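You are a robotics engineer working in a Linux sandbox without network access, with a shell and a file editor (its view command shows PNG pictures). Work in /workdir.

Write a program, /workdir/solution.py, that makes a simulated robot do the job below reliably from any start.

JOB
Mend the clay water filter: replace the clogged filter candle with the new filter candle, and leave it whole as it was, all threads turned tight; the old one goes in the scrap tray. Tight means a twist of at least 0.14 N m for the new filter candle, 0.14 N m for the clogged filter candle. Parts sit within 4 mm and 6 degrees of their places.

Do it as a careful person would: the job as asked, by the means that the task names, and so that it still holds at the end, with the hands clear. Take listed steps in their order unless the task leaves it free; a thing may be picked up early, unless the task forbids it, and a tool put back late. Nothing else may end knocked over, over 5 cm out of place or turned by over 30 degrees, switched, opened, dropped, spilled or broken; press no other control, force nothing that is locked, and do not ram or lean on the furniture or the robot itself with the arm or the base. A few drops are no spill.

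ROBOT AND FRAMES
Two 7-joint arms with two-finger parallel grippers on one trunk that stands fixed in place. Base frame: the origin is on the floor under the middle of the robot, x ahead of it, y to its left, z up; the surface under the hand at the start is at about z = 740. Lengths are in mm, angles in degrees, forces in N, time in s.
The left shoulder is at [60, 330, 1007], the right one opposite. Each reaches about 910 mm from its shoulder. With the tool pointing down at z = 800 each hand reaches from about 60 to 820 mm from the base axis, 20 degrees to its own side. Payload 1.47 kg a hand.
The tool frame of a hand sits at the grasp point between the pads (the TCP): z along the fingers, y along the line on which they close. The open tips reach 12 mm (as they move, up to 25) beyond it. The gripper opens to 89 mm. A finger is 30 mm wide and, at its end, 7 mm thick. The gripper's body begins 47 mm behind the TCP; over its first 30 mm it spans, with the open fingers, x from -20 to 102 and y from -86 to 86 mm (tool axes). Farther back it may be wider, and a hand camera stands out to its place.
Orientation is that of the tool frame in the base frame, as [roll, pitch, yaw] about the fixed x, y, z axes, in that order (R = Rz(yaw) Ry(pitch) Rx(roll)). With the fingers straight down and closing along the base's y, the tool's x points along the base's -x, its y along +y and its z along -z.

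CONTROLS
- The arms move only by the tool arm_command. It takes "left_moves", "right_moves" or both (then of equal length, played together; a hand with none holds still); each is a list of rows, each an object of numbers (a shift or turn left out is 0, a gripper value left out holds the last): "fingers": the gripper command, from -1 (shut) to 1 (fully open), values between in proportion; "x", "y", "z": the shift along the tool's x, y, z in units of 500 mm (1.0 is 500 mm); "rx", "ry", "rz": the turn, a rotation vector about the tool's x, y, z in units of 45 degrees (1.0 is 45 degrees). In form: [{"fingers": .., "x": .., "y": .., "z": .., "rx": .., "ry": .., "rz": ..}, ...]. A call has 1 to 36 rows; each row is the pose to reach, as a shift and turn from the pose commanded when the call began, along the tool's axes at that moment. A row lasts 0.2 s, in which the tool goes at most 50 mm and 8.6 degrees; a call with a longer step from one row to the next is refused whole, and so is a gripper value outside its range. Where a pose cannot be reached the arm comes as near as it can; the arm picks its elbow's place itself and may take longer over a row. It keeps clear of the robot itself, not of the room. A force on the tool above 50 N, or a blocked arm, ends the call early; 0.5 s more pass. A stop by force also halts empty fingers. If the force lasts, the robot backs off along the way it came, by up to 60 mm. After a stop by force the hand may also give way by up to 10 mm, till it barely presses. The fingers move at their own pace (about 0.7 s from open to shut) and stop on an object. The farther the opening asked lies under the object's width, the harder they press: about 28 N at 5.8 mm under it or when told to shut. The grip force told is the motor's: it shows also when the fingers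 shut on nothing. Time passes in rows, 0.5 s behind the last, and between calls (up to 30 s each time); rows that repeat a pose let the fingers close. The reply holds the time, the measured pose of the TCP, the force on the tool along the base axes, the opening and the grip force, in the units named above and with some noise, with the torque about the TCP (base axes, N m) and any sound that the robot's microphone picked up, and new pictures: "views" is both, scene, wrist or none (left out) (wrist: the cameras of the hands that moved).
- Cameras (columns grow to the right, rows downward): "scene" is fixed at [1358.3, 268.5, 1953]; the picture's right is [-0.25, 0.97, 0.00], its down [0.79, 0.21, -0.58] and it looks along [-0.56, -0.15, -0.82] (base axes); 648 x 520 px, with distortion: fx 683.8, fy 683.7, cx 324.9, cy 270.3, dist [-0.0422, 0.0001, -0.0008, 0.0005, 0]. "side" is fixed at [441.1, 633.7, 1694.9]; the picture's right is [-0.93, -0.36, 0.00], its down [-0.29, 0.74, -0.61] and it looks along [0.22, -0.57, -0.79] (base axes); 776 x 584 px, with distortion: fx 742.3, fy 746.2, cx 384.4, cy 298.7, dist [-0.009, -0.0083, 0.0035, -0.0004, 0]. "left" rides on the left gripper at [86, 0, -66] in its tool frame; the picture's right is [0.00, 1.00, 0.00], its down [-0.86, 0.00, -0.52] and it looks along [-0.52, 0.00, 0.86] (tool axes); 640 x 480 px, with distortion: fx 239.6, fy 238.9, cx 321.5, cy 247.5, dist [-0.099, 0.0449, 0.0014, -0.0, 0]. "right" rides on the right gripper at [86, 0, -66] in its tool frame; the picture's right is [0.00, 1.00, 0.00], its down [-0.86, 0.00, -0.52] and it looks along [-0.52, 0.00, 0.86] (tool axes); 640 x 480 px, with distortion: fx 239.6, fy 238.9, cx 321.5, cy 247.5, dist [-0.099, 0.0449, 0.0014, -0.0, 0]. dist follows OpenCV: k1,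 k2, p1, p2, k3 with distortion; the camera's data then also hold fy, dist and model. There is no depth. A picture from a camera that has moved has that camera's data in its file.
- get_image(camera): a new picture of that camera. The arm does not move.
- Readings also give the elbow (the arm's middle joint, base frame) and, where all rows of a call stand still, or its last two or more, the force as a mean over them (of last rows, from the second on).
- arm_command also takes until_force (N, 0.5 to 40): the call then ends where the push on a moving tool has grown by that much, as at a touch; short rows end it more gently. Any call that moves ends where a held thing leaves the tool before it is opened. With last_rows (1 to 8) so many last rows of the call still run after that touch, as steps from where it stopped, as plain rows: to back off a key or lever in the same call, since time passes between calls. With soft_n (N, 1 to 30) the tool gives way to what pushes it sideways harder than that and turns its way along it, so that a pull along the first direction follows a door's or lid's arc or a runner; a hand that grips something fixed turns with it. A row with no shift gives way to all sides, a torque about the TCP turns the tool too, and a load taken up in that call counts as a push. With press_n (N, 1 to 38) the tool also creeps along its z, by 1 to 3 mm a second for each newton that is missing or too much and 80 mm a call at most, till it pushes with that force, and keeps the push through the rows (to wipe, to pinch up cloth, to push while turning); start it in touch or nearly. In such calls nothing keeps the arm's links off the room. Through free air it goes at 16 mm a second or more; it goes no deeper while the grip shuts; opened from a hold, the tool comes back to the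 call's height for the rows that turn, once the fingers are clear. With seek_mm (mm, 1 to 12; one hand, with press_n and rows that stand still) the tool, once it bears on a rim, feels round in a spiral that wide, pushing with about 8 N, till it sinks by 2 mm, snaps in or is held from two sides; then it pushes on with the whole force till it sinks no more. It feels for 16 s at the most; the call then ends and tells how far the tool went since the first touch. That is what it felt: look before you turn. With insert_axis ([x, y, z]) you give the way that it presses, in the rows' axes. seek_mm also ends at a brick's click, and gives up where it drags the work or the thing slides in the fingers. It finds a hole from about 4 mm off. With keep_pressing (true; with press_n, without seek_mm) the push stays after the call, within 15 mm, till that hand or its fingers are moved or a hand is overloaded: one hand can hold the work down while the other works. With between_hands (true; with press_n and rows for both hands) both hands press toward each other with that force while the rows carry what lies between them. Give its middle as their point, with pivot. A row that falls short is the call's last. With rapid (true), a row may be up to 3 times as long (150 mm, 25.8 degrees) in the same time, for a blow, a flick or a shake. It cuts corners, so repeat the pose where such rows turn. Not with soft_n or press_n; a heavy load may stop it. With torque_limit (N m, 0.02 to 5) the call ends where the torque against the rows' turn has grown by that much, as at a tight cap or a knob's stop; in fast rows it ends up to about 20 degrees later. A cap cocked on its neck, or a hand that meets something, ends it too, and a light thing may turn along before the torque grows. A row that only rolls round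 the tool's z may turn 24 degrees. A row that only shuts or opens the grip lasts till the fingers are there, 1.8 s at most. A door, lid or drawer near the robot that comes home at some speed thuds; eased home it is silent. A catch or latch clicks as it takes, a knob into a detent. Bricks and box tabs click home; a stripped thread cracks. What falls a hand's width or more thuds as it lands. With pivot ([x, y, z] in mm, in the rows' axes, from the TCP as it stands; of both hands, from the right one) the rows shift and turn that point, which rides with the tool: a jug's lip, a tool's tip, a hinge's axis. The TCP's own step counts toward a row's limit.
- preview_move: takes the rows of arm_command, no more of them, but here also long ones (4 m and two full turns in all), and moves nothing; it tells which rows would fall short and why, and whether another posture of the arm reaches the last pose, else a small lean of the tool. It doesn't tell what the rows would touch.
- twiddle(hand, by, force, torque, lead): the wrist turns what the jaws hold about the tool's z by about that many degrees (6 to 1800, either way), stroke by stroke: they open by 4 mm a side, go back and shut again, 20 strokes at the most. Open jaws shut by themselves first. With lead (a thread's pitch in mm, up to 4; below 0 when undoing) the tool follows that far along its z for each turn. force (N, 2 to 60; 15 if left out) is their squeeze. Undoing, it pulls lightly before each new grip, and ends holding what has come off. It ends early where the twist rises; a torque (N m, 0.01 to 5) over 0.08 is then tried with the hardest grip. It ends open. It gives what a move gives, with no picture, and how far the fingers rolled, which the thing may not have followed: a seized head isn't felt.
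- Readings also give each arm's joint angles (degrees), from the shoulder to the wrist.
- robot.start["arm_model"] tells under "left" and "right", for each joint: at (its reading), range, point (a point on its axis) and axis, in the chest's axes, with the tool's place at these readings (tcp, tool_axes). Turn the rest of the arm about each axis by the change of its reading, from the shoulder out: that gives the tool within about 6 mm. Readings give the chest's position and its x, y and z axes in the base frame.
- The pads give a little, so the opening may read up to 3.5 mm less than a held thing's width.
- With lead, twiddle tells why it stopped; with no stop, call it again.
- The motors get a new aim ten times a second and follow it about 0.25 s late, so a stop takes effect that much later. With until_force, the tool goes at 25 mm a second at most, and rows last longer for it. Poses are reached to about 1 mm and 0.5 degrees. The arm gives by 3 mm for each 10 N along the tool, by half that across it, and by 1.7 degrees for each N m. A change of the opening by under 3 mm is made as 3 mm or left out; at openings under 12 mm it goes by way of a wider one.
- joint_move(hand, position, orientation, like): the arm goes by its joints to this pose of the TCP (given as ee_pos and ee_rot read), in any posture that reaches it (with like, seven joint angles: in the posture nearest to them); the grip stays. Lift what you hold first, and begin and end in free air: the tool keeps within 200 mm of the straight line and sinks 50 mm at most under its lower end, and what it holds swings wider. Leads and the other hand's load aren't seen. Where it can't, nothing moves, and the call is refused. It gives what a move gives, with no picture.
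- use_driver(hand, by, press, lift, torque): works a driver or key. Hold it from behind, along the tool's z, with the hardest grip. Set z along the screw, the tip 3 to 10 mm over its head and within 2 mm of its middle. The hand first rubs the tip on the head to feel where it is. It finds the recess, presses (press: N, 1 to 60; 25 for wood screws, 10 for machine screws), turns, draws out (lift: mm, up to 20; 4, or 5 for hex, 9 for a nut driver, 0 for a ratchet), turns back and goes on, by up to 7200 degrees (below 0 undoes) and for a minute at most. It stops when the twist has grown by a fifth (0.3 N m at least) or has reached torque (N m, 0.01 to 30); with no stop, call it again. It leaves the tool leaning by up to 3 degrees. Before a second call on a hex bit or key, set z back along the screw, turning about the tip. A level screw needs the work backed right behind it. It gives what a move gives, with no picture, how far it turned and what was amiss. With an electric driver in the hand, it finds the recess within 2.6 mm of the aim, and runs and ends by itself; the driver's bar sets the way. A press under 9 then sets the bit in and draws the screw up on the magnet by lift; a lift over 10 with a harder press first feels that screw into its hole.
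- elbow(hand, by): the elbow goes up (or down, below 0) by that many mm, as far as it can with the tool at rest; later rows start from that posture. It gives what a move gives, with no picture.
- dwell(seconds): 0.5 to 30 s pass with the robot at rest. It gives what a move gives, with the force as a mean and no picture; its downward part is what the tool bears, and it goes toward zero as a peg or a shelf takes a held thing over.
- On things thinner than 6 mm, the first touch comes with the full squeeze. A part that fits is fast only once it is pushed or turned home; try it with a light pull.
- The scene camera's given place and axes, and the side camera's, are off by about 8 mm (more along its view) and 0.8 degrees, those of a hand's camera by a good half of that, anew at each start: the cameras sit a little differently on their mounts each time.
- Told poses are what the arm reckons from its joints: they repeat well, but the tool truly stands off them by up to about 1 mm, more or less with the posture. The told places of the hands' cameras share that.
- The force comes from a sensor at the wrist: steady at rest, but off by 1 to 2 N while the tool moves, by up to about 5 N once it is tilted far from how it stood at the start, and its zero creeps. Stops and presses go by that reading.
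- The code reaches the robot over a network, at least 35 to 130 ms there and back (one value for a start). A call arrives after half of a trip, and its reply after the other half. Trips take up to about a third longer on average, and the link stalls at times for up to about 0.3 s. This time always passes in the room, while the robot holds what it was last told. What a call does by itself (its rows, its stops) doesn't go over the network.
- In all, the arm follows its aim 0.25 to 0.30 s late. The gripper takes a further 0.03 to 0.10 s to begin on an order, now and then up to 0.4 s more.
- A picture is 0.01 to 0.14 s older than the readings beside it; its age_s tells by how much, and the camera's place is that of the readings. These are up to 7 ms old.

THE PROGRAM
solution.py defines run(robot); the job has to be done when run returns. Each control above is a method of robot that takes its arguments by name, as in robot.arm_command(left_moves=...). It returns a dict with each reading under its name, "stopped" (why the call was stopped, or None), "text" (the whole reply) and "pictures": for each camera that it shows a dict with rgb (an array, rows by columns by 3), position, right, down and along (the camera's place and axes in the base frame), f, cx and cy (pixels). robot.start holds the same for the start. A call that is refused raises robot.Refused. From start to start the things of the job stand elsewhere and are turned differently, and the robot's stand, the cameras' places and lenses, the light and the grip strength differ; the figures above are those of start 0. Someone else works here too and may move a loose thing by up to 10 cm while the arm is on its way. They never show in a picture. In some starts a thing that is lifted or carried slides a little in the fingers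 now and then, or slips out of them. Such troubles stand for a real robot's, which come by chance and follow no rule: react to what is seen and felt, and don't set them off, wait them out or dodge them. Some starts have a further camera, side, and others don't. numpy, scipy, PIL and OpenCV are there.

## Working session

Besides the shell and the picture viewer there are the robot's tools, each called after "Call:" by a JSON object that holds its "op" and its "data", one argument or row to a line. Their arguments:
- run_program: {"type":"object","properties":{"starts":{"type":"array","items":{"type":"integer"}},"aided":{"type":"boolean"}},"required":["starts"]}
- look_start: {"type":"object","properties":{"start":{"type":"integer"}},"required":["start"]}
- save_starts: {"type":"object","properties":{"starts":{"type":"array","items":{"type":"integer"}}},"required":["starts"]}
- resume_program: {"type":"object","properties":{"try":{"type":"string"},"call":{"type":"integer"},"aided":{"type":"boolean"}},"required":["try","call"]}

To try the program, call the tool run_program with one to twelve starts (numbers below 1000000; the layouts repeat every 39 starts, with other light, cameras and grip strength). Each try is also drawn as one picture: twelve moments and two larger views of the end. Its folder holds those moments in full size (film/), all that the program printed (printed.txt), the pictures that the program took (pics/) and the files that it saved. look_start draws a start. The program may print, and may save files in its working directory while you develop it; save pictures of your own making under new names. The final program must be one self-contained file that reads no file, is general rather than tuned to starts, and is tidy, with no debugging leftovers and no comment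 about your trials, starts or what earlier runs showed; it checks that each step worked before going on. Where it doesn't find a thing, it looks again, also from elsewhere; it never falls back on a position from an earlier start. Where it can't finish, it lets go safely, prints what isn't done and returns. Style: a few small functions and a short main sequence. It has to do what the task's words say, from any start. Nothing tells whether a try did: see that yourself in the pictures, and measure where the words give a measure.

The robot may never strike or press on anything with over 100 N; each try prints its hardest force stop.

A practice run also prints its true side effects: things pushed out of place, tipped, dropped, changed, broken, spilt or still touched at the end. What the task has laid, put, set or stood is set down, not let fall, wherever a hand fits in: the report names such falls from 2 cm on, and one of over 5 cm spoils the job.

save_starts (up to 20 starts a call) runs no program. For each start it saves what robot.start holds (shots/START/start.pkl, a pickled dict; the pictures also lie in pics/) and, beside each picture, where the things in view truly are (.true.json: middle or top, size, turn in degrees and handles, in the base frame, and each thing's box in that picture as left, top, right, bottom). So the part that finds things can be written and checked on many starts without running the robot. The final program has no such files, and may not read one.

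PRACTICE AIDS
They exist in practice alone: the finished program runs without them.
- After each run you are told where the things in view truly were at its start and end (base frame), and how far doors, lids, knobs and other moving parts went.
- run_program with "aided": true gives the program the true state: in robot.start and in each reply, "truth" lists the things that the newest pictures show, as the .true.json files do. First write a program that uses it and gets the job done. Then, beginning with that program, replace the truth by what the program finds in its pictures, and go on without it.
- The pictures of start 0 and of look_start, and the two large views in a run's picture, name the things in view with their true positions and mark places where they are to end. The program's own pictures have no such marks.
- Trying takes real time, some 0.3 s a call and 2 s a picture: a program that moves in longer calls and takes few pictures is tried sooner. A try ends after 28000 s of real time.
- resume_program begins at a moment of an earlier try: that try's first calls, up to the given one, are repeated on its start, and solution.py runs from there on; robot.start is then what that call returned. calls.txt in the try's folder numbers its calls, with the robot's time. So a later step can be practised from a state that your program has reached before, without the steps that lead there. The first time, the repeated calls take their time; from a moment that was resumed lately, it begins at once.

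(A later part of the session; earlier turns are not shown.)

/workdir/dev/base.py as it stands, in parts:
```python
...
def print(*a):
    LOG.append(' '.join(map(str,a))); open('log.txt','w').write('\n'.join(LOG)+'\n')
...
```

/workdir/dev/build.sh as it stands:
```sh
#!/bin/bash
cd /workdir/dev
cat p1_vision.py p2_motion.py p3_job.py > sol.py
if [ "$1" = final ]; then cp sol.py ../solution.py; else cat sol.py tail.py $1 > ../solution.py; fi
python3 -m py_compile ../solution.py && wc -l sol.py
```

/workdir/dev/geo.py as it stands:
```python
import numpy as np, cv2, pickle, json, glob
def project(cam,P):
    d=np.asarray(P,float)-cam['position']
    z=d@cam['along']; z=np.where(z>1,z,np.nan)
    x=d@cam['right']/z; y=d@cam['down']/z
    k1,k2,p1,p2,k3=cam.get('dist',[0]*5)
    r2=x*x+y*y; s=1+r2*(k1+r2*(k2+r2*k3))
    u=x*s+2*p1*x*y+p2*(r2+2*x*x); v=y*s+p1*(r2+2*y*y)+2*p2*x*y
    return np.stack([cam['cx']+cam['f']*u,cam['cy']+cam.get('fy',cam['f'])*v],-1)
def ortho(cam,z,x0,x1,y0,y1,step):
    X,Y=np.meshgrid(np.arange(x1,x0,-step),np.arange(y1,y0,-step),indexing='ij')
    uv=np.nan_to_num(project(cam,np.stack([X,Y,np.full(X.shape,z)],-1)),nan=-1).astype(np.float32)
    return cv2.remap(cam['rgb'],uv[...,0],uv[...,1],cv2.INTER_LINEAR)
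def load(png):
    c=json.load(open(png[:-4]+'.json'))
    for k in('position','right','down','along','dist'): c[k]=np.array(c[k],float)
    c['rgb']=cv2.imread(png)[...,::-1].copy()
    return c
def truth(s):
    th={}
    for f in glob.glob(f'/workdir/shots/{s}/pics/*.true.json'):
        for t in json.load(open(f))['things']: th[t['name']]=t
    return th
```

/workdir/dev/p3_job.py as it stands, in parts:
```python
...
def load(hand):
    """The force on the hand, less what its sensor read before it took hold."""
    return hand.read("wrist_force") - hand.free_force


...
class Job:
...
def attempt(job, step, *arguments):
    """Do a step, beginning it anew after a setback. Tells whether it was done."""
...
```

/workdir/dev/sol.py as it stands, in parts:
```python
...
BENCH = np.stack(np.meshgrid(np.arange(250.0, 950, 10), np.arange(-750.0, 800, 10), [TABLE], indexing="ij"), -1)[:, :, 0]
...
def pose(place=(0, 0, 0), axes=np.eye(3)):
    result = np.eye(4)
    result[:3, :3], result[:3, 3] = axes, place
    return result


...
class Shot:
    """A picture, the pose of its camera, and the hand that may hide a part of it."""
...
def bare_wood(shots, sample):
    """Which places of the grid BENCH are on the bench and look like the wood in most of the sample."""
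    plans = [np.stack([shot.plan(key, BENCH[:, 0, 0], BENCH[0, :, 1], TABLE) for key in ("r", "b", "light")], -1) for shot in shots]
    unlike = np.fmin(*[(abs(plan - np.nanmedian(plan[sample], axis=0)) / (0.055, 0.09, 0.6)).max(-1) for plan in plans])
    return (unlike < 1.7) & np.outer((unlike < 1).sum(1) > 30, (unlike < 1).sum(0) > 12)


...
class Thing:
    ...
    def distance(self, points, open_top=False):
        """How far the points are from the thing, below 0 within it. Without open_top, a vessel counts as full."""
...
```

```bash
cd /workdir/dev; ./build.sh; timeout 500 python3 mock.py 2>&1 | tail -15
```

```text
1125 sol.py
     341 142 37 j7 151 ['l:clo y60 t75 s395', 'r:new y110 t70 s448', 'r:new y9 t0 s548']
31 The filter is mended.
     335 142 37 j7 161 ['l:clo y60 t75 s394', 'r:new y120 t70 s478', 'r:new y9 t0 s548']
32 The filter is mended.
     328 141 37 j7 160 ['l:clo y-75 t75 s387', 'r:new y100 t80 s456', 'l:new y-50 t0 s567']
33 The filter is mended.
     351 146 37 j7 160 ['r:clo y60 t70 s454', 'r:new y90 t70 s463', 'r:new y1 t0 s611']
34 The filter is mended.
     350 146 37 j7 158 ['r:clo y60 t70 s420', 'r:new y90 t70 s472', 'r:new y3 t0 s567']
35 The filter is mended.
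     349 146 37 j7 153 ['r:clo y60 t70 s423', 'r:new y80 t70 s447', 'r:new y-3 t0 s593']
36 The filter is mended.
     354 147 37 j7 157 ['r:clo y45 t70 s433', 'r:new y80 t70 s442', 'r:new y-3 t0 s593']
38 The filter is mended.
     338 143 37 j7 150 ['l:clo y270 t75 s437', 'r:new y100 t80 s474', 'r:new y7 t0 s590']
```

Call:
{"op": "run_program", "data": {
  "starts": [12,13],
  "aided": true
}}

```text
start 12: the program ran to its end; ended at 387 s after 203 calls; force stops 0; side effects: none; picture: runs/026_start12/film.png
truly, at the start (base frame, mm): clay lid middle [580.0, 0.0, 903.0], turned -90.0 degrees; new filter candle middle [553.0, -271.0, 766.0], turned 6.0 degrees; scrap top [465.0, 220.0, 744.0], turned -90.0 degrees; candle block middle [470.0, -190.0, 749.0], turned -90.0 degrees; scrap tray middle [465.0, 220.0, 754.0], turned -90.0 degrees; upper filter jar middle [580.0, 0.0, 808.0], turned -90.0 degrees
truly, at the end (base frame, mm): clay lid middle [582.0, -1.0, 903.0], turned -90.0 degrees; new filter candle middle [580.0, 1.0, 809.0], turned 114.0 degrees; clogged filter candle middle [469.0, 226.0, 770.0], turned -28.0 degrees; scrap top [465.0, 220.0, 744.0], turned -90.0 degrees; scrap tray middle [465.0, 220.0, 754.0], turned -90.0 degrees; candle block middle [470.0, -190.0, 749.0], turned -90.0 degrees
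The filter is mended.

start 13: the program ran to its end; ended at 383 s after 203 calls; force stops 0; side effects: none; picture: runs/026_start13/film.png
truly, at the start (base frame, mm): clay lid middle [580.0, 0.0, 903.0], turned -90.0 degrees; new filter candle middle [511.0, -282.0, 766.0], turned -86.0 degrees; scrap top [465.0, 220.0, 744.0], turned -90.0 degrees; scrap tray middle [465.0, 220.0, 754.0], turned -90.0 degrees; candle block middle [548.0, -212.0, 749.0], turned -88.0 degrees; upper filter jar middle [580.0, 0.0, 808.0], turned -90.0 degrees
truly, at the end (base frame, mm): clay lid middle [582.0, -1.0, 903.0], turned -90.0 degrees; new filter candle middle [581.0, 0.0, 809.0], turned 75.0 degrees; clogged filter candle middle [467.0, 227.0, 770.0], turned -29.0 degrees; scrap top [465.0, 220.0, 744.0], turned -90.0 degrees; scrap tray middle [465.0, 220.0, 754.0], turned -90.0 degrees; candle block middle [548.0, -212.0, 749.0], turned -88.0 degrees
The filter is mended.
```

```bash
cd /workdir; for s in 12 13; do echo == $s; grep -E "^>|spot (sieve|lid)|SETBACK" runs/026_start$s/log.txt | cut -c1-200 | grep -E "sieve|SETBACK"; done
```

```text
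== 12
> take_off sieve
   spot sieve True [1.0] [580.5 -0.7 877.9] ax[-0.004, 0.002, 1.0] yaw 0.0 T[580.0, 0.0, 878.0] y-90.0 t0
> take sieve
   spot sieve True [0.89] [650.5 210.2 757.1] ax[-0.003, -0.001, 1.0] yaw -0.0 T[650.0, 211.0, 757.0] y-90.0 t0
> put_back sieve
   spot sieve True [0.91] [650.5 210.3 757.2] ax[-0.003, -0.002, 1.0] yaw -0.0 T[650.0, 211.0, 757.0] y-90.0 t0
> take sieve
   spot sieve True [1.0] [580.9 0.5 877.9] ax[-0.004, 0.002, 1.0] yaw 0.0 T[580.0, 2.0, 878.0] y-90.0 t0
== 13
> take_off sieve
   spot sieve True [0.98] [581.3 0.2 878.3] ax[-0.003, 0.0, 1.0] yaw 0.0 T[580.0, 0.0, 878.0] y-90.0 t0
> take sieve
   spot sieve True [0.81] [650.8 220.4 757.1] ax[-0.003, 0.0, 1.0] yaw 0.0 T[650.0, 220.0, 757.0] y-90.0 t0
> put_back sieve
   spot sieve True [0.85] [650.8 220.5 757.1] ax[-0.003, 0.001, 1.0] yaw 0.0 T[650.0, 220.0, 757.0] y-90.0 t0
> take sieve
   spot sieve True [1.0] [581.2 -0.0 878.1] ax[-0.005, 0.001, 1.0] yaw 0.0 T[580.0, 0.0, 878.0] y-90.0 t0
```

View /workdir/runs/026_start12/film.png

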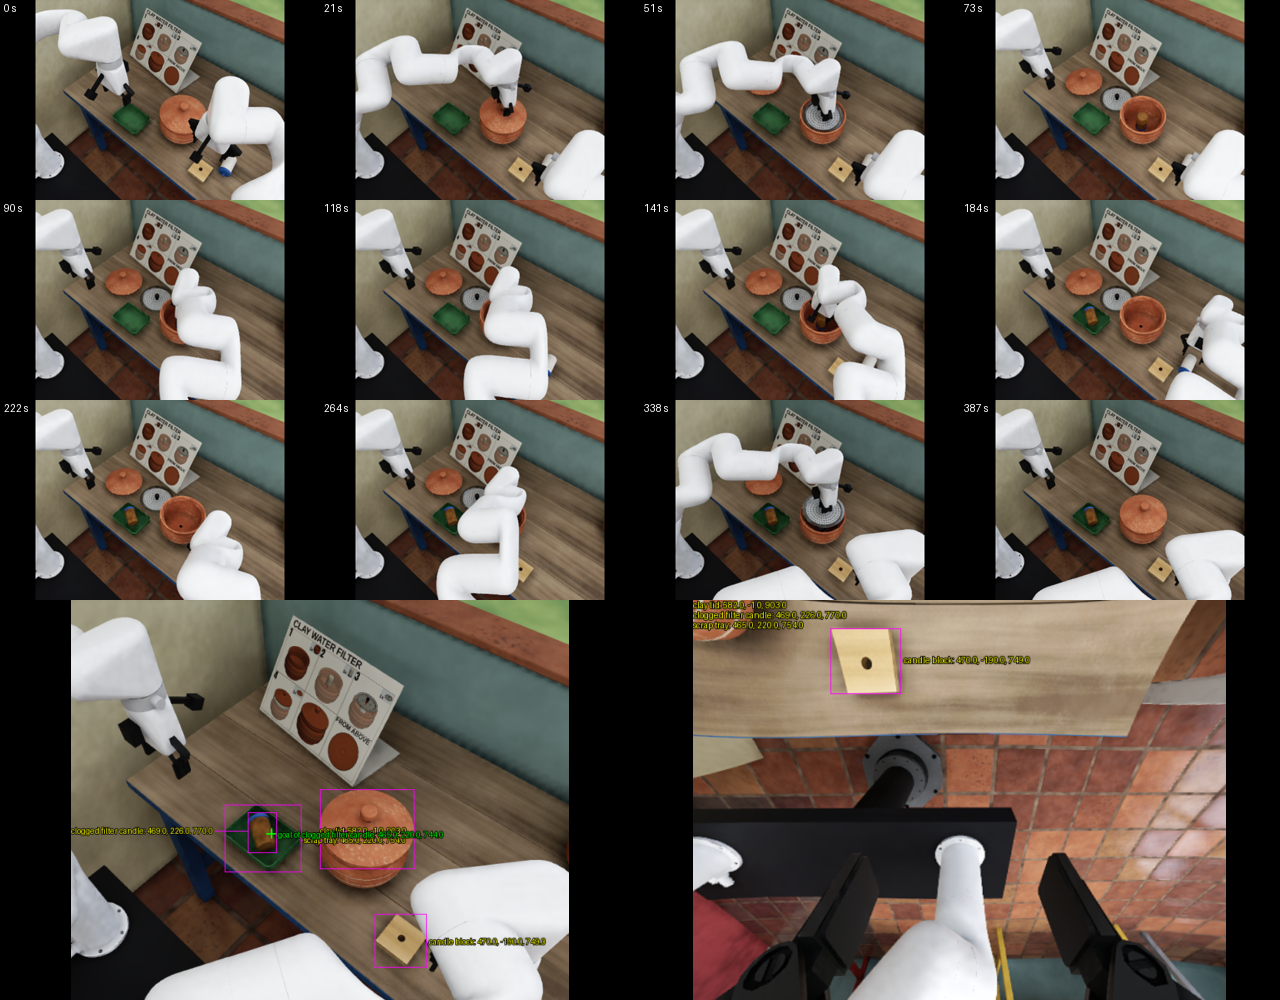

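```bash
cd /workdir; cat dev/x6.py; echo; cat dev/x4.py; for s in 12 13; do echo == $s; grep -nE "^>|spot (sieve|lid)|SETBACK|MOUNT" runs/025_start$s/log.txt | cut -c1-200 | tail -42; done
```

```text
# practice-only: unflip test
def _run(robot):
    import pickle
    s = pickle.load(open('/workdir/shots/0/start.pkl', 'rb')) if os.path.exists('/workdir/shots/0/start.pkl') else None
    hand = Hand.__new__(Hand); hand.robot, hand.side, hand.sign, hand.things = robot, "right", -1, []
    hand.readings = dict(robot.dwell(seconds=0.5)) if 0 else dict(robot._r.dwell(seconds=0.5))
    hand.shoulder = np.array([60, -330, 1007.]); hand.held = hand.in_hand = None; hand.home = hand.shoulder + (290, 0, 50)
    hand.posture = dict(orientation=[-179.9, 0.1, 180], like=[79.2, -33.6, -45.7, 121.1, -23.6, 84.3, -138.8])
    print(hand.flipped, hand.read("joint angles"))
    hand.rest()
    print(hand.flipped, hand.read("joint angles"), hand.tool[:3, 3], hand.readings["text"][-200:])



# practice-only: deliberate drops to exercise the recovery
_CAP, _MAXSET = 900, 9
_P = {"lid": 0.0, "sieve": 0.0, "clogged candle": 0.8, "new candle": 0.6}
_rng = np.random.default_rng(); _D = {"left": None, "ev": [], "done": {}}
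_lift = Hand.lift
def _lift2(self, jar):
    n = self.held.name
    go = _rng.random() < _P[n] and not _D["done"].get(n)
    _D["done"][n] = go
    _D["left"] = int(_rng.integers(*((8, 85) if n == "new candle" and slant(self) < 60 else (8, 55) if "candle" in n else (8, 32)))) if go else None
    return _lift(self, jar)
Hand.lift = _lift2
_play = Hand.play
def _play2(self, steps, gap=None, **options):
    if self.held and _D["left"] is not None and "press_n" not in options and len(steps) > 2:
        k = _D["left"]; _D["left"] -= len(steps)
        if _D["left"] < 0:
            _D["left"] = None
            moves = self.rows(steps[:k + 2]); moves[self.side + "_moves"][max(k - 1, 0)]["fingers"] = min((self.held.width + 25) / OPEN * 2 - 1, 1)
            self.readings.update(self.robot.arm_command(**moves))
            _log("! DROP", self.held.name); _D["from"] = "".join(f"{v:.0f}," for v in apply(self.tool @ self.in_hand, (0, 0, 37)) - _D["job"].jar.middle * (1, 1, 0) - (0, 0, 766)); _D["ev"].append([self.held, None])
            _play(self, [(0, 0, -40, 0, 0, 0)] * 3, 0); assert 0
    return _play(self, steps, gap, **options)
Hand.play = _play2
_look = Hand.look
def _look2(self):
    s = _look(self)
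    for e in _D["ev"]:
        t = _S["truth"].get(_NAMES[e[0].name])
        if e[1] is None and t: e[1] = f"{e[0].name[:3]} {_D['from']} d{length((t['centre'] - _D['job'].jar.middle)[:2]):.0f} z{t['centre'][2]:.0f} t{t['tilt']}"; _log("! LANDED", e[1])
    return s
Hand.look = _look2
_ji = Job.__init__
def _ji2(self, r): _D["job"] = self; _ji(self, r)
Job.__init__ = _ji2
_run4 = run
def run(robot):
    _run4(robot); print([e[1] for e in _D["ev"]])
== 12
100:> thread_holds
110:> thread_holds
123:> lay_candle
128:! SETBACK lay_candle the clogged candle slipped out of the fingers
129:> let_go
131:> scrap_old
137:> pick_candle clogged candle
144:> take clogged candle
152:> lay_candle
157:> touch_down
168:> fit_new
176:> pick_candle new candle
180:> take new candle
188:> stand_in_block
196:> touch_down
205:> pick_candle new candle
209:> take new candle
223:> screw_in
229:> touch_down
234:> thread_holds
238:> tighten
261:> put_back sieve
268:   spot sieve True [0.13, 1.0, 0.3, 0.17, 0.35] [625.9 161.1 756.9] ax[-0.004, 0.0, 1.0] yaw 0.0 T[625.0, 162.0, 757.0] y-90.0 t0
271:   spot sieve True [1.0] [626.0 161.1 757.1] ax[-0.002, -0.001, 1.0] yaw -0.0 T[625.0, 162.0, 757.0] y-90.0 t0
272:> take sieve
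274:! SETBACK take the left hand could not get where it should
275:> let_go
276:> put_back sieve
282:   spot sieve True [1.0] [625.9 160.8 757.2] ax[-0.002, -0.001, 1.0] yaw -0.0 T[625.0, 162.0, 757.0] y-90.0 t0
283:> take sieve
285:! SETBACK take the left hand could not get where it should
286:> let_go
287:> put_back sieve
293:   spot sieve True [1.0] [626.0 161.3 757.2] ax[-0.002, -0.001, 1.0] yaw -0.0 T[625.0, 162.0, 757.0] y-90.0 t0
294:> take sieve
296:! SETBACK take the left hand could not get where it should
297:> let_go
298:> put_back sieve
304:   spot sieve True [1.0] [625.9 161.1 757.1] ax[-0.002, -0.001, 1.0] yaw -0.0 T[625.0, 162.0, 757.0] y-90.0 t0
305:> take sieve
307:! SETBACK take the left hand could not get where it should
308:> let_go
== 13
112:> thread_holds
125:> lay_candle
130:> touch_down
135:! SETBACK touch_down the clogged candle slipped out of the fingers
136:> let_go
138:> scrap_old
144:> pick_candle clogged candle
151:> take clogged candle
159:> lay_candle
165:> touch_down
177:> fit_new
185:> pick_candle new candle
189:> take new candle
197:> stand_in_block
205:> touch_down
214:> pick_candle new candle
218:> take new candle
232:> screw_in
238:> touch_down
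243:> thread_holds
248:> tighten
271:> put_back sieve
278:   spot sieve True [0.09, 0.98, 0.28, 0.17, 0.28] [662.6 168.6 757.2] ax[-0.004, -0.0, 1.0] yaw -0.0 T[662.0, 168.0, 757.0] y-94.0 t0
281:   spot sieve True [0.27, 0.92, 0.28, 0.17, 0.16] [665.4 159.1 757.1] ax[-0.003, -0.001, 1.0] yaw -0.0 T[664.0, 159.0, 757.0] y-94.0 t0
282:> take sieve
285:! SETBACK take the fingers met something on their way to the sieve
286:> let_go
287:> put_back sieve
293:   spot sieve True [0.94] [665.3 159.4 757.2] ax[-0.003, -0.001, 1.0] yaw -0.0 T[664.0, 159.0, 757.0] y-94.0 t0
294:> take sieve
297:! SETBACK take the fingers met something on their way to the sieve
298:> let_go
299:> put_back sieve
305:   spot sieve True [0.92] [665.2 159.2 757.2] ax[-0.003, -0.0, 1.0] yaw -0.0 T[664.0, 159.0, 757.0] y-94.0 t0
306:> take sieve
309:! SETBACK take the fingers met something on their way to the sieve
310:> let_go
311:> put_back sieve
317:   spot sieve True [0.92] [665.1 159.3 757.2] ax[-0.003, -0.0, 1.0] yaw -0.0 T[664.0, 159.0, 757.0] y-94.0 t0
318:> take sieve
321:! SETBACK take the fingers met something on their way to the sieve
322:> let_go
```

```bash
cd /workdir; for s in 12 13; do echo == $s; grep -n MOUNT runs/025_start$s/log.txt; done; sed -n 258,275p runs/025_start12/log.txt | cut -c1-260; echo; sed -n 270,286p runs/025_start13/log.txt | cut -c1-260; cat dev/x5.py | head -40; sed -n 175,195p runs/025_start12/calls.txt | cut -c1-120
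```

```text
== 12
1:MOUNT l 0.00043 -0.85582 -0.51742 85.89135 1.0 0.00146 -0.00162 4.50953 0.00213 -0.51742 0.85581 -61.69798 0.0 0.0 0.0 1.0 -1.0 -0.00175 0.00174 363.5 -0.00175 1.0 0.00175 145.5 -0.00175 0.00175 -1.0 1096.5 0.0 0.0 0.0 1.0
2:MOUNT r -0.00057 -0.8558 -0.51731 83.55012 1.0 -0.00152 0.00151 1.32243 -0.00208 -0.51732 0.8558 -58.6906 0.0 0.0 0.0 1.0 -1.0 -0.0 0.00175 415.3 -0.0 1.0 0.0 -204.9 -0.00175 0.0 -1.0 1070.3 0.0 0.0 0.0 1.0
== 13
1:MOUNT l 0.00159 -0.85552 -0.51785 87.85598 0.99999 0.00294 -0.00173 -4.55049 0.00308 -0.51785 0.85552 -69.88717 0.0 0.0 0.0 1.0 -1.0 0.0 0.0 349.6 0.0 1.0 0.0 176.9 0.0 0.0 -1.0 1140.2 0.0 0.0 0.0 1.0
2:MOUNT r -0.00013 -0.85622 -0.5167 84.50064 1.0 -0.0003 0.00013 2.37213 -0.00023 -0.5167 0.85622 -56.98959 0.0 0.0 0.0 1.0 -1.0 -0.0 0.0 353.5 -0.0 1.0 -0.0 -168.9 0.0 -0.0 -1.0 1114.3 0.0 0.0 0.0 1.0
< screw_in 1070.6
#172 [337] r n1  p[579.0 -0.0 839.5] r[-180.0 0.0 11.6] F[0.3 -0.3 0.5] Mz0.0 g65.7 q7 28 q[18, 37, 18, 89, -13, 56]  
#173 [338] r n3  p[579.1 -0.2 888.9] r[180.0 0.1 10.9] F[0.1 -0.4 0.4] Mz-0.01 g65.7 q7 28 q[18, 34, 18, 85, -11, 63]  
> put_back sieve
#174 [342] r n18  p[350.4 -329.9 1057.7] r[179.9 0.1 -0.1] F[0.1 -0.2 0.2] Mz-0.01 g88.9 q7 0 q[0, -37, 0, 135, 0, 83]  
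#175 [346] l n17  p[578.9 0.7 937.1] r[-180.0 0.2 -32.2] F[0.6 0.3 -0.8] Mz0.0 g88.9 q7 -4 q[43, 31, -14, 81, 8, 70]  
#176 image left no readings
   spot jar True [0.95] [579.5 -0.5 807.8] ax[0.001, -0.0, 1.0] yaw -0.0 T[580.0, 0.0, 808.0] y-90.0 t0
#177 [349] l n11  p[651.4 210.2 825.4] r[-180.0 -0.3 -32.6] F[0.3 0.4 -0.4] Mz0.0 g88.9 q7 -29 q[26, 36, -18, 93, 13, 53]  
#178 image left no readings
   spot sieve True [0.13, 1.0, 0.3, 0.17, 0.35] [625.9 161.1 756.9] ax[-0.004, 0.0, 1.0] yaw 0.0 T[625.0, 162.0, 757.0] y-90.0 t0
#179 [352] l n6  p[625.9 160.7 900.0] r[-179.7 -0.2 -32.5] F[0.4 0.0 -0.8] Mz0.01 g88.9 q7 -22 q[33, 28, -20, 93, 10, 61]  
#180 image left no readings
   spot sieve True [1.0] [626.0 161.1 757.1] ax[-0.002, -0.001, 1.0] yaw -0.0 T[625.0, 162.0, 757.0] y-90.0 t0
> take sieve
#181 [353] l n6  p[625.9 161.2 836.4] r[180.0 -0.2 -32.6] F[0.2 1.2 -0.3] Mz-0.02 g88.9 q7 -24 q[32, 32, -18, 97, 12, 53] stopped in row 6 (left hand): the force on the tool passed its limit at 50 N (the readings are from after the  
! SETBACK take the left hand could not get where it should
> let_go

#181 [340] r n3  p[578.8 0.3 902.3] r[-180.0 0.0 10.6] F[0.0 -0.1 0.0] Mz-0.01 g65.5 q7 27 q[22, 32, 14, 85, -8, 64]  
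> put_back sieve
#182 [344] r n17  p[349.9 -330.4 1058.3] r[-179.9 0.2 -0.2] F[0.2 -0.2 0.0] Mz-0.01 g88.7 q7 2 q[4, -37, -3, 134, -2, 83]  
#183 [347] l n16  p[579.7 0.0 937.3] r[180.0 0.0 -32.6] F[-0.2 -0.3 0.1] Mz0.02 g88.7 q7 -10 q[55, 33, -30, 80, 17, 71]  
#184 image left no readings
   spot jar True [1.0] [580.1 0.5 807.9] ax[0.001, -0.002, 1.0] yaw 0.0 T[580.0, 0.0, 808.0] y-90.0 t0
#185 [350] l n11  p[650.3 221.1 826.0] r[-179.9 -0.1 -32.2] F[-0.2 -0.2 -0.1] Mz0.01 g88.7 q7 -36 q[36, 38, -32, 93, 24, 55]  
#186 image left no readings
   spot sieve True [0.09, 0.98, 0.28, 0.17, 0.28] [662.6 168.6 757.2] ax[-0.004, -0.0, 1.0] yaw -0.0 T[662.0, 168.0, 757.0] y-94.0 t0
#187 [352] l n5  p[662.8 168.1 855.5] r[-179.9 -0.2 -32.2] F[-0.4 -0.1 -0.3] Mz0.0 g88.7 q7 -30 q[39, 40, -33, 85, 23, 62]  
#188 image left no readings
   spot sieve True [0.27, 0.92, 0.28, 0.17, 0.16] [665.4 159.1 757.1] ax[-0.003, -0.001, 1.0] yaw -0.0 T[664.0, 159.0, 757.0] y-94.0 t0
> take sieve
#189 [354] l n5  p[667.8 162.6 810.4] r[178.8 -0.4 -32.4] F[2.8 4.6 6.7] Mz0.01 g88.7 q7 -32 q[36, 45, -29, 84, 26, 58]  
#190 [355] l n8 {'until_force': 6} p[667.6 161.7 808.2] r[178.3 -0.4 -32.5] F[0.6 0.3 -0.2] Mz0.0 g88.7 q7 -32 q[36, 45, -28, 84, 26, 58] stopped in row 2 (left hand): the force on the tool changed by as much as was asked; the commanded pose now li 
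! SETBACK take the fingers met something on their way to the sieve
> let_go


# practice-only: where does a dropped candle end up
_CAP, _MAXSET = 1100, 9
def _run(robot):
    job = Job(robot); job.survey(); rng = np.random.default_rng(); out = []
    hand = job.right
    def where():
        r = robot.get_image(camera="scene"); t = _S["truth"].get("new filter candle")
        if not t: robot.get_image(camera="right"); t = _S["truth"].get("new filter candle")
        return t
    try:
        for trial in range(8):
            kind = rng.choice(list("ABBCDE"))
            for _ in range(6):
                try:
                    job.overlook(hand, job.new); job.sight(hand, job.block); job.pick_candle(hand, job.new)
                    if in_line(hand) or (kind == "E" and slant(hand) < 30): break
                    job.stand_in_block(hand) if 5 < slant(hand) < 140 else job.put_aside(hand)
                except Setback: job.let_go()
            else: break
            J, B = job.jar.pose[:3, 3], job.block.pose[:3, 3]
            porch = J + (30, -165, 0)
            place = {"A": B + (2, 1, 125), "B": porch + (0, 0, 150), "C": porch + (0, -30, 25), "D": B + (J - B) * 0.3 + (0, 0, 150), "E": porch + (0, -30, 170)}[kind]
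            if kind == "E" and slant(hand) < 30: goal = holding(hand, hand.bearing(place), 0, 37, place)
            else: kind = kind.replace("E", "B"); goal = holding(hand, hand.bearing(place), 90, -12, place)
            hand.travel(goal)
            start = job.new.middle; v = hand.tool[:3, :3].T @ ((14, 0, 0) if kind == "C" else (0, 0, 12))
            moves = hand.rows([(*(v * k), 0, 0, 0) for k in (1, 2, 3, 4)]); moves["right_moves"][0]["fingers"] = 56 / OPEN * 2 - 1
            hand.held = None; hand.readings.update(robot.arm_command(**moves))
            hand.move(raised(hand.tool, 1000 - hand.tool[2, 3])); r = robot._r.dwell(seconds=6); t = where()
            if not t or t["centre"][2] < 700: out.append(f"{kind}:LOST"); break
            d = np.array(t["centre"]) - start; out.append(f"{kind}:{d[0]:.0f},{d[1]:.0f}" + ("" if t["centre"][2] == 766 else f"z{t['centre'][2]:.0f}"))
            job.new.pose = pose(t["centre"]) @ pose((0, 0, -37))
    finally: print(*out)
175 346.3 s arm_command
176 346.4 s get_image
177 349.4 s arm_command
178 349.5 s get_image
179 351.5 s arm_command
180 351.6 s get_image
181 353.4 s arm_command
182 356.1 s arm_command
183 356.2 s get_image
184 358.6 s arm_command
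185 358.7 s get_image
186 360.5 s arm_command
187 363.1 s arm_command
188 363.3 s get_image
189 365.6 s arm_command
190 365.7 s get_image
191 367.6 s arm_command
192 370.3 s arm_command
193 370.5 s get_image
194 372.8 s arm_command
195 372.9 s get_image
```

```bash
cd /workdir/dev; ls ../shots | tr '\n' ' '; cat > x7.py <<'EOF'


# practice-only: put back sieve and lid from a resumed moment
def _run(robot):
    import pickle
    start = pickle.load(open(f'/workdir/shots/{_START}/start.pkl', 'rb'))
    robot.start = start
    job = Job(robot)
    shots = [Shot(start["pictures"][h.side], h.tool @ h.mount, h.tool, h.gap) for h in (job.right, job.left)]
    job.left.readings.update(robot._r.dwell(seconds=0.5))
    for thing, p in _PL.items():
        getattr(job, thing).pose = pose(p)
    job.bare = bare_wood(shots, job.jar.distance(BENCH) < 220)
    for part in (job.sieve, job.lid):
        print(part.name, attempt(job, job.put_back, part))
    attempt(job, job.left.rest)
EOF
cat > x7a.py <<'EOF'
_START = 12
_PL = dict(jar=(579.5, -0.5, 740), sieve=(650, 210, 740), lid=(640, 400, 740), tray=(465, 220, 740), block=(470, -190, 740), new=(580, 0, 772), old=(465, 220, 744))
EOF
grep -E "spot lid" ../runs/025_start12/log.txt ../runs/025_start13/log.txt | cut -c1-200
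```

```text
0 1 10 11 12 13 14 15 16 17 18 19 2 20 21 22 23 24 25 26 27 28 29 3 30 31 32 33 34 35 36 37 38 39 4 5 6 7 8 9 ../runs/025_start12/log.txt:   spot lid True [0.96] [578.7 0.2 902.5] ax[-0.001, 0.002, 1.0] yaw 0.0 T[580.0, 0.0, 903.0] y-90.0 t0
../runs/025_start12/log.txt:   spot lid True [1.0] [619.7 430.2 774.4] ax[-0.002, 0.001, 1.0] yaw 0.0 T[620.0, 430.0, 775.0] y-90.0 t0
../runs/025_start13/log.txt:   spot lid True [0.96] [579.6 0.8 902.9] ax[-0.001, -0.001, 1.0] yaw -0.0 T[580.0, 0.0, 903.0] y-90.0 t0
../runs/025_start13/log.txt:   spot lid True [1.0] [601.0 440.6 774.7] ax[-0.003, 0.0, 1.0] yaw 0.0 T[601.0, 440.0, 775.0] y-90.0 t0
```

```bash
cd /workdir/dev; sed -i 's/lid=(640, 400, 740)/lid=(620, 430, 740)/' x7a.py; ./build.sh "x7.py x7a.py"
```

```text
1125 sol.py
```

Call:
{"op": "resume_program", "data": {
  "try": "runs/025_start12",
  "call": 178,
  "aided": true
}}

```text
start 12: the program ran to its end; ended at 425 s after 45 calls; force stops 0; side effects: none; picture: runs/027_start12/film.png
truly, at the start (base frame, mm): clay lid middle [580.0, 0.0, 903.0], turned -90.0 degrees; new filter candle middle [553.0, -271.0, 766.0], turned 6.0 degrees; scrap top [465.0, 220.0, 744.0], turned -90.0 degrees; candle block middle [470.0, -190.0, 749.0], turned -90.0 degrees; scrap tray middle [465.0, 220.0, 754.0], turned -90.0 degrees; upper filter jar middle [580.0, 0.0, 808.0], turned -90.0 degrees
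truly, at the end (base frame, mm): clay lid middle [580.0, -2.0, 903.0], turned -90.0 degrees; new filter candle middle [580.0, 0.0, 809.0], turned 113.0 degrees; clogged filter candle middle [460.0, 210.0, 770.0], turned 1.0 degrees; scrap top [461.0, 209.0, 744.0], turned -90.0 degrees; scrap tray middle [461.0, 209.0, 754.0], turned -90.0 degrees; candle block middle [470.0, -190.0, 749.0], turned -90.0 degrees
sieve True
lid True
```

```bash
cd /workdir/dev; cut -c1-220 ../runs/027_start12/log.txt | grep -v image | head -40; sed -i 's/_START = 12/_START = 13/; s/lid=(620, 430, 740)/lid=(601, 440, 740)/; s/block=(470, -190, 740)/block=(548, -212, 740)/; s/sieve=(650, 210/sieve=(650, 220/' x7a.py; ./build.sh "x7.py x7a.py"
```

```text
MOUNT l 0.00043 -0.85582 -0.51742 85.89135 1.0 0.00146 -0.00162 4.50953 0.00213 -0.51742 0.85581 -61.69798 0.0 0.0 0.0 1.0 -1.0 -0.00175 0.00174 363.5 -0.00175 1.0 0.00175 145.5 -0.00175 0.00175 -1.0 1096.5 0.0 0.0 0.0 1
MOUNT r -0.00057 -0.8558 -0.51731 83.55012 1.0 -0.00152 0.00151 1.32243 -0.00208 -0.51732 0.8558 -58.6906 0.0 0.0 0.0 1.0 -1.0 -0.0 0.00175 415.3 -0.0 1.0 0.0 -204.9 -0.00175 0.0 -1.0 1070.3 0.0 0.0 0.0 1.0
> put_back sieve
#1 [354] l n11  p[579.3 -0.4 937.4] r[-179.8 0.2 -32.5] F[0.2 0.8 -1.1] Mz0.0 g88.9 q7 -4 q[43, 31, -14, 81, 8, 70]  
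   spot jar True [0.98] [579.7 -0.2 807.5] ax[0.001, 0.0, 1.0] yaw -0.0 T[580.0, 0.0, 808.0] y-90.0 t0
#3 [357] l n11  p[650.6 209.8 825.3] r[179.9 -0.2 -32.4] F[0.2 0.2 -0.6] Mz-0.01 g88.9 q7 -29 q[26, 35, -17, 93, 13, 53]  
   spot sieve True [0.16, 1.0, 0.21, 0.22, 0.28] [626.1 161.2 756.9] ax[-0.003, 0.0, 1.0] yaw 0.0 T[625.0, 162.0, 757.0] y-90.0 t0
#5 preview every row is in reach
#6 [359] l n6  p[602.5 174.8 840.5] r[-179.9 -20.0 -32.4] F[0.5 0.1 -0.8] Mz-0.02 g88.9 q7 -37 q[26, 18, -11, 123, 24, 21]  
   spot sieve True [0.98] [625.3 160.8 757.1] ax[-0.002, 0.0, 1.0] yaw 0.0 T[625.0, 162.0, 757.0] y-90.0 t0
#8 preview every row is in reach
> take sieve
#9 [361] l n1  p[602.6 174.8 840.5] r[-179.9 -20.0 -32.4] F[0.1 0.0 -0.8] Mz0.0 g54.0 q7 -37 q[26, 18, -11, 123, 24, 21]  
#10 [362] l n4  p[608.1 171.8 807.4] r[179.9 -20.3 -32.5] F[0.3 0.0 -0.6] Mz0.01 g54.0 q7 -42 q[26, 24, -9, 122, 30, 18]  
#11 [365] l n7 {'until_force': 6} p[618.7 166.2 774.0] r[179.9 -20.3 -32.5] F[0.0 0.0 -1.0] Mz0.01 g54.0 q7 -44 q[23, 30, -6, 119, 33, 14]  
#12 [366] l n2 {'until_force': 6} p[617.7 165.1 774.2] r[-179.9 -19.8 -32.0] F[0.4 0.2 -0.6] Mz-0.02 g54.0 q7 -43 q[25, 30, -7, 119, 32, 15]  
#13 [367] l n1  p[617.7 165.1 774.2] r[180.0 -19.8 -32.0] F[0.7 0.2 -0.6] Mz-0.02 g23.6 q7 -43 q[25, 30, -7, 119, 32, 15]  
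#14 [370] l n9 {'until_force': 11} p[624.4 188.6 799.7] r[-179.9 -19.8 -32.0] F[0.4 -0.2 -1.5] Mz-0.01 g23.6 q7 -44 q[23, 26, -9, 119, 30, 19]  
   hold sieve [0.84] change [-0.1 -0.0 0.0 -0.2 0.5 -0.0] [631.7 184.0 782.6] tilt 0.3 T[632.0, 185.0, 783.0] y-90.0 t0
#16 [374] l n20  p[571.5 4.5 939.0] r[-179.9 -19.7 -32.5] F[0.5 0.2 -1.7] Mz-0.02 g23.6 q7 -3 q[42, 15, -10, 110, 4, 36]  
   hold sieve [1.0] change [0.1 0.0 -0.1 -0.0 -0.1 0.0] [578.8 -0.2 921.9] tilt 0.2 T[579.0, 1.0, 922.0] y-91.0 t0
> touch_down
#18 [376] l n2  p[572.7 4.6 939.3] r[-179.2 -19.4 -32.8] F[0.4 -0.1 -1.5] Mz0.0 g23.6 q7 -2 q[42, 15, -11, 109, 3, 36]  
#19 [380] l n23 {'until_force': 3.5} p[572.1 4.5 895.3] r[-179.9 -19.7 -32.5] F[0.6 -0.4 -0.7] Mz0.02 g23.6 q7 -5 q[44, 19, -12, 112, 7, 30] stopped in row 21 (left hand): the force on the tool changed by as much as was 
< touch_down 0.2599435628986839
#20 [382] l n1  p[572.0 4.7 895.1] r[-179.9 -19.7 -32.5] F[0.1 0.0 -0.8] Mz0.01 g88.9 q7 -5 q[44, 19, -12, 112, 7, 30]  
#21 [383] l n3  p[556.5 14.9 947.2] r[-179.9 -19.7 -32.5] F[0.4 -0.1 -0.8] Mz0.01 g88.9 q7 -3 q[44, 11, -13, 114, 4, 36]  
#22 [385] l n6  p[579.9 -0.4 946.3] r[179.9 -0.1 -32.4] F[0.4 0.2 -0.6] Mz0.0 g88.9 q7 -4 q[41, 30, -12, 80, 6, 70]  
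   spot sieve True [1.0] [580.0 -0.6 878.0] ax[-0.004, 0.002, 1.0] yaw 0.0 T[579.0, 1.0, 878.0] y-91.0 t0
> put_back lid
#24 [387] l n4  p[579.3 -0.8 937.6] r[179.9 -0.1 -32.4] F[0.3 0.0 -0.7] Mz0.0 g88.9 q7 -4 q[41, 30, -11, 81, 6, 69]  
   spot jar True [0.98] [579.5 -0.7 807.7] ax[0.0, 0.001, 1.0] yaw -0.0 T[580.0, 0.0, 808.0] y-90.0 t0
#26 [390] l n15  p[621.0 430.2 863.8] r[-180.0 0.2 -32.4] F[0.1 0.5 -0.8] Mz-0.01 g88.9 q7 -51 q[10, 27, -23, 101, 12, 55]  
   spot lid True [1.0] [619.5 430.1 774.6] ax[-0.002, 0.001, 1.0] yaw 0.0 T[620.0, 430.0, 775.0] y-90.0 t0
> take lid
#28 [392] l n1  p[621.0 430.0 864.0] r[-179.9 0.2 -32.5] F[0.0 0.1 -0.8] Mz0.0 g66.1 q7 -51 q[10, 27, -23, 101, 12, 55]  
#29 [393] l n4  p[619.2 430.3 843.2] r[179.9 -0.3 -32.4] F[0.2 0.3 -0.8] Mz0.0 g66.1 q7 -52 q[9, 28, -22, 103, 14, 52]  
#30 [396] l n7 {'until_force': 6} p[619.5 430.4 807.8] r[179.9 -0.3 -32.4] F[0.1 0.0 -0.3] Mz0.01 g66.1 q7 -53 q[8, 32, -21, 104, 15, 47]  
#31 [397] l n1  p[619.6 429.9 808.0] r[-179.8 0.1 -32.5] F[0.4 0.5 -0.8] Mz-0.02 g35.7 q7 -52 q[9, 32, -21, 104, 15, 47]  
#32 [400] l n7 {'until_force': 11} p[620.1 430.1 832.8] r[-179.9 0.1 -32.5] F[0.2 0.1 -5.3] Mz-0.01 g35.7 q7 -51 q[9, 29, -22, 103, 14, 51]  
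1125 sol.py
```

Call:
{"op": "resume_program", "data": {
  "try": "runs/025_start13",
  "call": 186,
  "aided": true
}}

```text
start 13: the program ran to its end; ended at 462 s after 72 calls; force stops 0; side effects: none; picture: runs/028_start13/film.png
truly, at the start (base frame, mm): clay lid middle [580.0, 0.0, 903.0], turned -90.0 degrees; new filter candle middle [511.0, -282.0, 766.0], turned -86.0 degrees; scrap top [465.0, 220.0, 744.0], turned -90.0 degrees; scrap tray middle [465.0, 220.0, 754.0], turned -90.0 degrees; candle block middle [548.0, -212.0, 749.0], turned -88.0 degrees; upper filter jar middle [580.0, 0.0, 808.0], turned -90.0 degrees
truly, at the end (base frame, mm): clay lid middle [580.0, -1.0, 903.0], turned -91.0 degrees; new filter candle middle [580.0, 0.0, 809.0], turned 74.0 degrees; clogged filter candle middle [464.0, 215.0, 770.0], turned 159.0 degrees; scrap top [464.0, 216.0, 744.0], turned -90.0 degrees; scrap tray middle [464.0, 216.0, 754.0], turned -90.0 degrees; candle block middle [548.0, -213.0, 749.0], turned -88.0 degrees
Setback: the sieve slipped out of the fingers.
Setback: the sieve slipped out of the fingers.
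sieve True
lid True
```

```bash
cd /workdir/dev; cut -c1-230 ../runs/028_start13/log.txt | grep -v -E "image|MOUNT" | head -70
```

```text
> put_back sieve
#1 [355] l n11  p[580.4 -1.6 937.7] r[-179.9 0.1 -32.4] F[-0.5 -0.1 -0.2] Mz0.0 g88.7 q7 -10 q[55, 34, -31, 80, 17, 71]  
   spot jar True [1.0] [580.4 0.5 808.1] ax[-0.0, -0.001, 1.0] yaw -0.0 T[580.0, 0.0, 808.0] y-90.0 t0
#3 [358] l n11  p[650.0 220.6 825.4] r[-180.0 0.1 -32.4] F[-0.3 -0.2 0.2] Mz0.0 g88.7 q7 -36 q[37, 38, -33, 93, 24, 56]  
   spot sieve False [0.08, 0.32, 0.22, 0.08, 0.26, 0.1, 0.32, 0.4, 0.37, 0.35, 0.13, 0.28, 0.11, 0.2, 0.22] [650.0 220.0 757.5] ax[0.0, 0.0, 1.0] yaw 0.0 T[664.0, 159.0, 757.0] y-94.0 t0
> look_around sieve
#5 [362] l n13  p[561.9 195.3 1047.1] r[-180.0 -25.2 -15.2] F[-0.4 -0.1 0.0] Mz0.03 g88.7 q7 8 q[51, -12, -34, 124, -11, 42]  
   spot sieve True [1.0, 0.27, 1.0, 0.14] [665.5 159.9 757.6] ax[-0.001, 0.0, 1.0] yaw 0.0 T[664.0, 159.0, 757.0] y-94.0 t0
#7 [366] l n12  p[664.6 160.9 865.1] r[-180.0 0.0 -31.9] F[-0.4 -0.2 0.2] Mz0.01 g88.7 q7 -30 q[41, 41, -35, 82, 25, 64]  
   spot sieve True [0.96] [665.3 159.0 757.2] ax[-0.003, -0.0, 1.0] yaw -0.0 T[664.0, 159.0, 757.0] y-94.0 t0
> take sieve
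#9 [367] l n1  p[664.6 160.8 866.5] r[-180.0 0.0 -31.9] F[-0.5 0.0 -0.2] Mz0.01 g53.9 q7 -30 q[41, 41, -35, 82, 25, 64]  
#10 [368] l n5  p[665.6 158.8 805.5] r[180.0 0.0 -32.4] F[-0.3 -0.5 -0.1] Mz0.0 g53.9 q7 -32 q[39, 46, -32, 84, 27, 57]  
#11 [371] l n7 {'until_force': 6} p[665.1 158.6 770.4] r[180.0 0.0 -32.4] F[-0.3 -0.3 0.1] Mz0.01 g53.9 q7 -32 q[38, 49, -30, 85, 28, 54]  
#12 [372] l n1  p[665.1 158.6 770.3] r[-179.9 -0.2 -32.4] F[-0.4 0.0 0.1] Mz0.02 g23.2 q7 -32 q[38, 49, -30, 85, 28, 53]  
#13 [374] l n8 {'until_force': 11} p[673.7 174.0 795.5] r[-179.9 -0.2 -32.4] F[-0.4 0.0 -1.1] Mz-0.01 g23.2 q7 -34 q[38, 48, -32, 84, 28, 57]  
   hold sieve [0.89] change [-0.1 0.2 -0.6 0.7 0.2 -0.0] [673.6 174.1 783.0] tilt 0.9 T[672.0, 174.0, 783.0] y-94.0 t0
#15 [376] l n21  p[670.1 168.2 936.8] r[-179.9 -0.2 -32.3] F[0.0 -0.3 0.3] Mz0.0 g0.0 q7 -30 q[39, 38, -36, 75, 23, 74] stopped in row 5 (left hand): the held thing left the tool; the commanded pose is now the measured one 
! SETBACK put_back the sieve slipped out of the fingers
> let_go
#16 [377] l n1  p[670.2 168.6 936.8] r[-179.9 -0.2 -32.3] F[0.0 -0.2 0.2] Mz0.0 g66.4 q7 -30 q[39, 38, -36, 75, 23, 74]  
> put_back sieve
#17 [380] l n10  p[579.9 -0.1 938.3] r[-179.9 -0.1 -32.3] F[-0.4 -0.2 -0.1] Mz0.0 g88.7 q7 -11 q[57, 34, -34, 80, 19, 71]  
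   spot jar True [0.95] [580.2 0.6 808.0] ax[-0.001, -0.002, 1.0] yaw -0.0 T[580.0, 0.0, 808.0] y-90.0 t0
#19 [382] l n9  p[669.9 167.8 992.0] r[-179.4 -0.5 -32.4] F[-0.3 -0.4 -0.1] Mz0.0 g88.7 q7 -28 q[38, 37, -36, 68, 20, 81]  
   spot sieve True [0.21, 1.0, 1.0, 1.0, 0.19] [665.7 175.7 757.4] ax[-0.001, -0.0, 1.0] yaw -0.0 T[664.0, 175.0, 757.0] y-92.0 t0
#21 [384] l n7  p[665.6 176.7 845.7] r[-179.6 0.0 -32.4] F[-0.3 0.0 0.2] Mz0.01 g88.7 q7 -32 q[39, 42, -33, 85, 24, 61]  
   spot sieve True [0.84] [665.2 175.3 757.1] ax[-0.003, 0.0, 1.0] yaw 0.0 T[664.0, 175.0, 757.0] y-92.0 t0
> take sieve
#23 [386] l n1  p[665.6 176.6 845.9] r[-179.6 0.0 -32.4] F[-0.4 -0.4 0.1] Mz0.01 g53.9 q7 -32 q[39, 42, -33, 85, 24, 61]  
#24 [387] l n5  p[664.2 174.4 805.3] r[-180.0 -0.1 -32.4] F[-0.2 -0.2 -0.1] Mz0.01 g53.9 q7 -34 q[39, 45, -33, 86, 27, 57]  
#25 [390] l n7 {'until_force': 6} p[665.3 175.5 771.1] r[-180.0 -0.1 -32.4] F[-0.1 -0.4 -0.1] Mz0.0 g53.9 q7 -34 q[38, 48, -31, 87, 29, 53]  
#26 [391] l n1  p[665.3 175.4 771.2] r[-180.0 -0.2 -32.5] F[0.1 -0.7 0.0] Mz-0.01 g23.5 q7 -34 q[38, 48, -31, 87, 29, 53]  
#27 [393] l n7 {'until_force': 11} p[666.6 177.7 796.0] r[-180.0 -0.2 -32.4] F[-0.2 -0.4 -0.9] Mz0.0 g23.5 q7 -34 q[38, 46, -32, 86, 27, 56]  
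   hold sieve [0.89] change [-0.3 0.2 -0.6 0.8 0.2 -0.0] [666.4 177.8 782.5] tilt 0.9 T[665.0, 178.0, 782.0] y-92.0 t0
#29 [394] l n21  p[663.2 171.0 936.9] r[-180.0 -0.2 -32.5] F[-0.6 -0.3 0.0] Mz0.01 g0.0 q7 -30 q[40, 37, -36, 78, 22, 72] stopped in row 5 (left hand): the held thing left the tool; the commanded pose is now the measured one 
! SETBACK put_back the sieve slipped out of the fingers
> let_go
#30 [396] l n1  p[663.6 170.8 937.2] r[-180.0 -0.2 -32.4] F[-0.4 -0.4 0.0] Mz0.0 g66.4 q7 -30 q[40, 37, -36, 78, 22, 72]  
> put_back sieve
#31 [398] l n10  p[579.4 0.5 937.3] r[-179.9 0.0 -32.4] F[-0.5 -0.5 0.1] Mz0.0 g88.7 q7 -11 q[56, 34, -33, 81, 18, 71]  
   spot jar True [1.0] [580.2 0.5 808.0] ax[0.001, -0.003, 1.0] yaw -0.0 T[580.0, 0.0, 808.0] y-90.0 t0
#33 [401] l n9  p[663.0 171.2 992.0] r[-179.4 -0.5 -32.5] F[-0.3 -0.6 0.2] Mz0.0 g88.7 q7 -28 q[38, 35, -36, 71, 19, 80]  
   spot sieve True [0.12, 1.0, 1.0, 0.15, 1.0] [670.9 180.3 757.4] ax[-0.001, -0.0, 1.0] yaw -0.0 T[669.0, 180.0, 757.0] y-96.0 t0
#35 [403] l n7  p[669.6 180.7 835.3] r[180.0 0.2 -32.5] F[-0.3 -0.4 0.4] Mz0.01 g88.7 q7 -33 q[38, 43, -32, 84, 25, 60]  
   spot sieve True [0.84] [670.3 179.7 757.1] ax[-0.003, -0.001, 1.0] yaw -0.0 T[669.0, 180.0, 757.0] y-96.0 t0
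> take sieve
#37 [404] l n1  p[670.4 180.2 835.4] r[180.0 0.2 -32.5] F[-0.3 -0.1 0.3] Mz0.0 g53.9 q7 -33 q[37, 43, -32, 84, 25, 61]  
#38 [405] l n4  p[669.7 180.0 804.9] r[-179.9 -0.3 -32.5] F[-0.6 -0.4 0.1] Mz0.01 g53.9 q7 -33 q[37, 45, -31, 85, 26, 56]  
#39 [408] l n7 {'until_force': 6} p[670.6 179.4 771.7] r[-179.7 -0.1 -32.2] F[-0.4 -0.2 0.2] Mz0.0 g53.9 q7 -34 q[37, 49, -31, 85, 29, 54]  
#40 [409] l n2 {'until_force': 6} p[670.5 179.5 770.5] r[-179.7 -0.1 -32.2] F[-0.7 -0.4 0.1] Mz0.01 g53.9 q7 -34 q[37, 49, -31, 85, 29, 53]  
#41 [410] l n1  p[670.6 179.4 770.6] r[-179.8 -0.2 -32.2] F[-0.3 -0.2 0.0] Mz0.01 g23.2 q7 -34 q[37, 49, -31, 85, 29, 53]  
#42 [412] l n7 {'until_force': 11} p[670.3 180.6 795.3] r[-179.7 -0.2 -32.2] F[-0.2 -0.2 -1.0] Mz-0.01 g23.2 q7 -34 q[38, 46, -32, 85, 27, 56]  
   hold sieve [0.89] change [0.0 0.2 -0.7 0.7 0.2 -0.0] [670.1 180.8 782.5] tilt 1.1 T[669.0, 181.0, 782.0] y-96.0 t0
#44 [417] l n21  p[581.0 -0.1 936.6] r[179.2 0.2 -32.3] F[-0.1 -0.1 -1.0] Mz0.0 g23.2 q7 -12 q[56, 34, -33, 80, 20, 72]  
   hold sieve [0.97] change [-0.0 0.1 0.5 -0.4 -0.2 -0.0] [580.4 -0.2 923.4] tilt 0.5 T[579.0, 0.0, 924.0] y-97.0 t1
> touch_down
#46 [418] l n2  p[581.1 -0.3 936.2] r[179.6 0.3 -32.3] F[-0.1 -0.3 -1.1] Mz0.01 g23.2 q7 -11 q[56, 35, -34, 80, 20, 72]  
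#47 [423] l n23 {'until_force': 3.5} p[581.1 0.5 891.7] r[179.9 -0.1 -32.4] F[-0.4 -0.3 -0.2] Mz0.02 g23.2 q7 -12 q[56, 36, -32, 85, 20, 65] stopped in row 21 (left hand): the force on the tool changed by as much as was asked; the
< touch_down -0.08485521910961324
#48 [424] l n1  p[580.2 0.6 891.7] r[179.9 -0.2 -32.4] F[-0.1 0.0 -0.1] Mz0.01 g88.7 q7 -12 q[56, 36, -32, 85, 20, 65]  
#49 [425] l n3  p[580.5 1.1 947.1] r[179.9 -0.2 -32.3] F[-0.5 -0.4 -0.2] Mz0.0 g88.7 q7 -10 q[56, 33, -32, 80, 18, 72]  
#50 [426] l n4  p[580.1 0.2 946.5] r[179.9 -0.1 -32.4] F[-0.2 -0.4 0.2] Mz0.01 g88.7 q7 -10 q[56, 33, -32, 80, 18, 72]  
   spot sieve True [1.0] [580.9 0.9 878.1] ax[-0.004, -0.0, 1.0] yaw -0.0 T[580.0, 1.0, 878.0] y-97.0 t0
> put_back lid
#52 [428] l n4  p[581.3 0.8 937.9] r[-179.6 0.0 -32.4] F[-0.3 -0.4 0.1] Mz0.0 g88.7 q7 -10 q[56, 34, -32, 80, 18, 71]  
   spot jar True [0.98] [580.1 0.5 808.1] ax[-0.0, -0.003, 1.0] yaw -0.0 T[580.0, 0.0, 808.0] y-90.0 t0
#54 [432] l n15  p[601.5 440.8 862.3] r[179.8 -0.2 -32.5] F[-0.4 -0.6 -0.1] Mz0.02 g88.7 q7 -60 q[25, 29, -42, 105, 24, 55]  
   spot lid True [1.0] [600.6 440.7 774.6] ax[-0.003, 0.001, 1.0] yaw 0.0 T[601.0, 440.0, 775.0] y-90.0 t0
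> take lid
```

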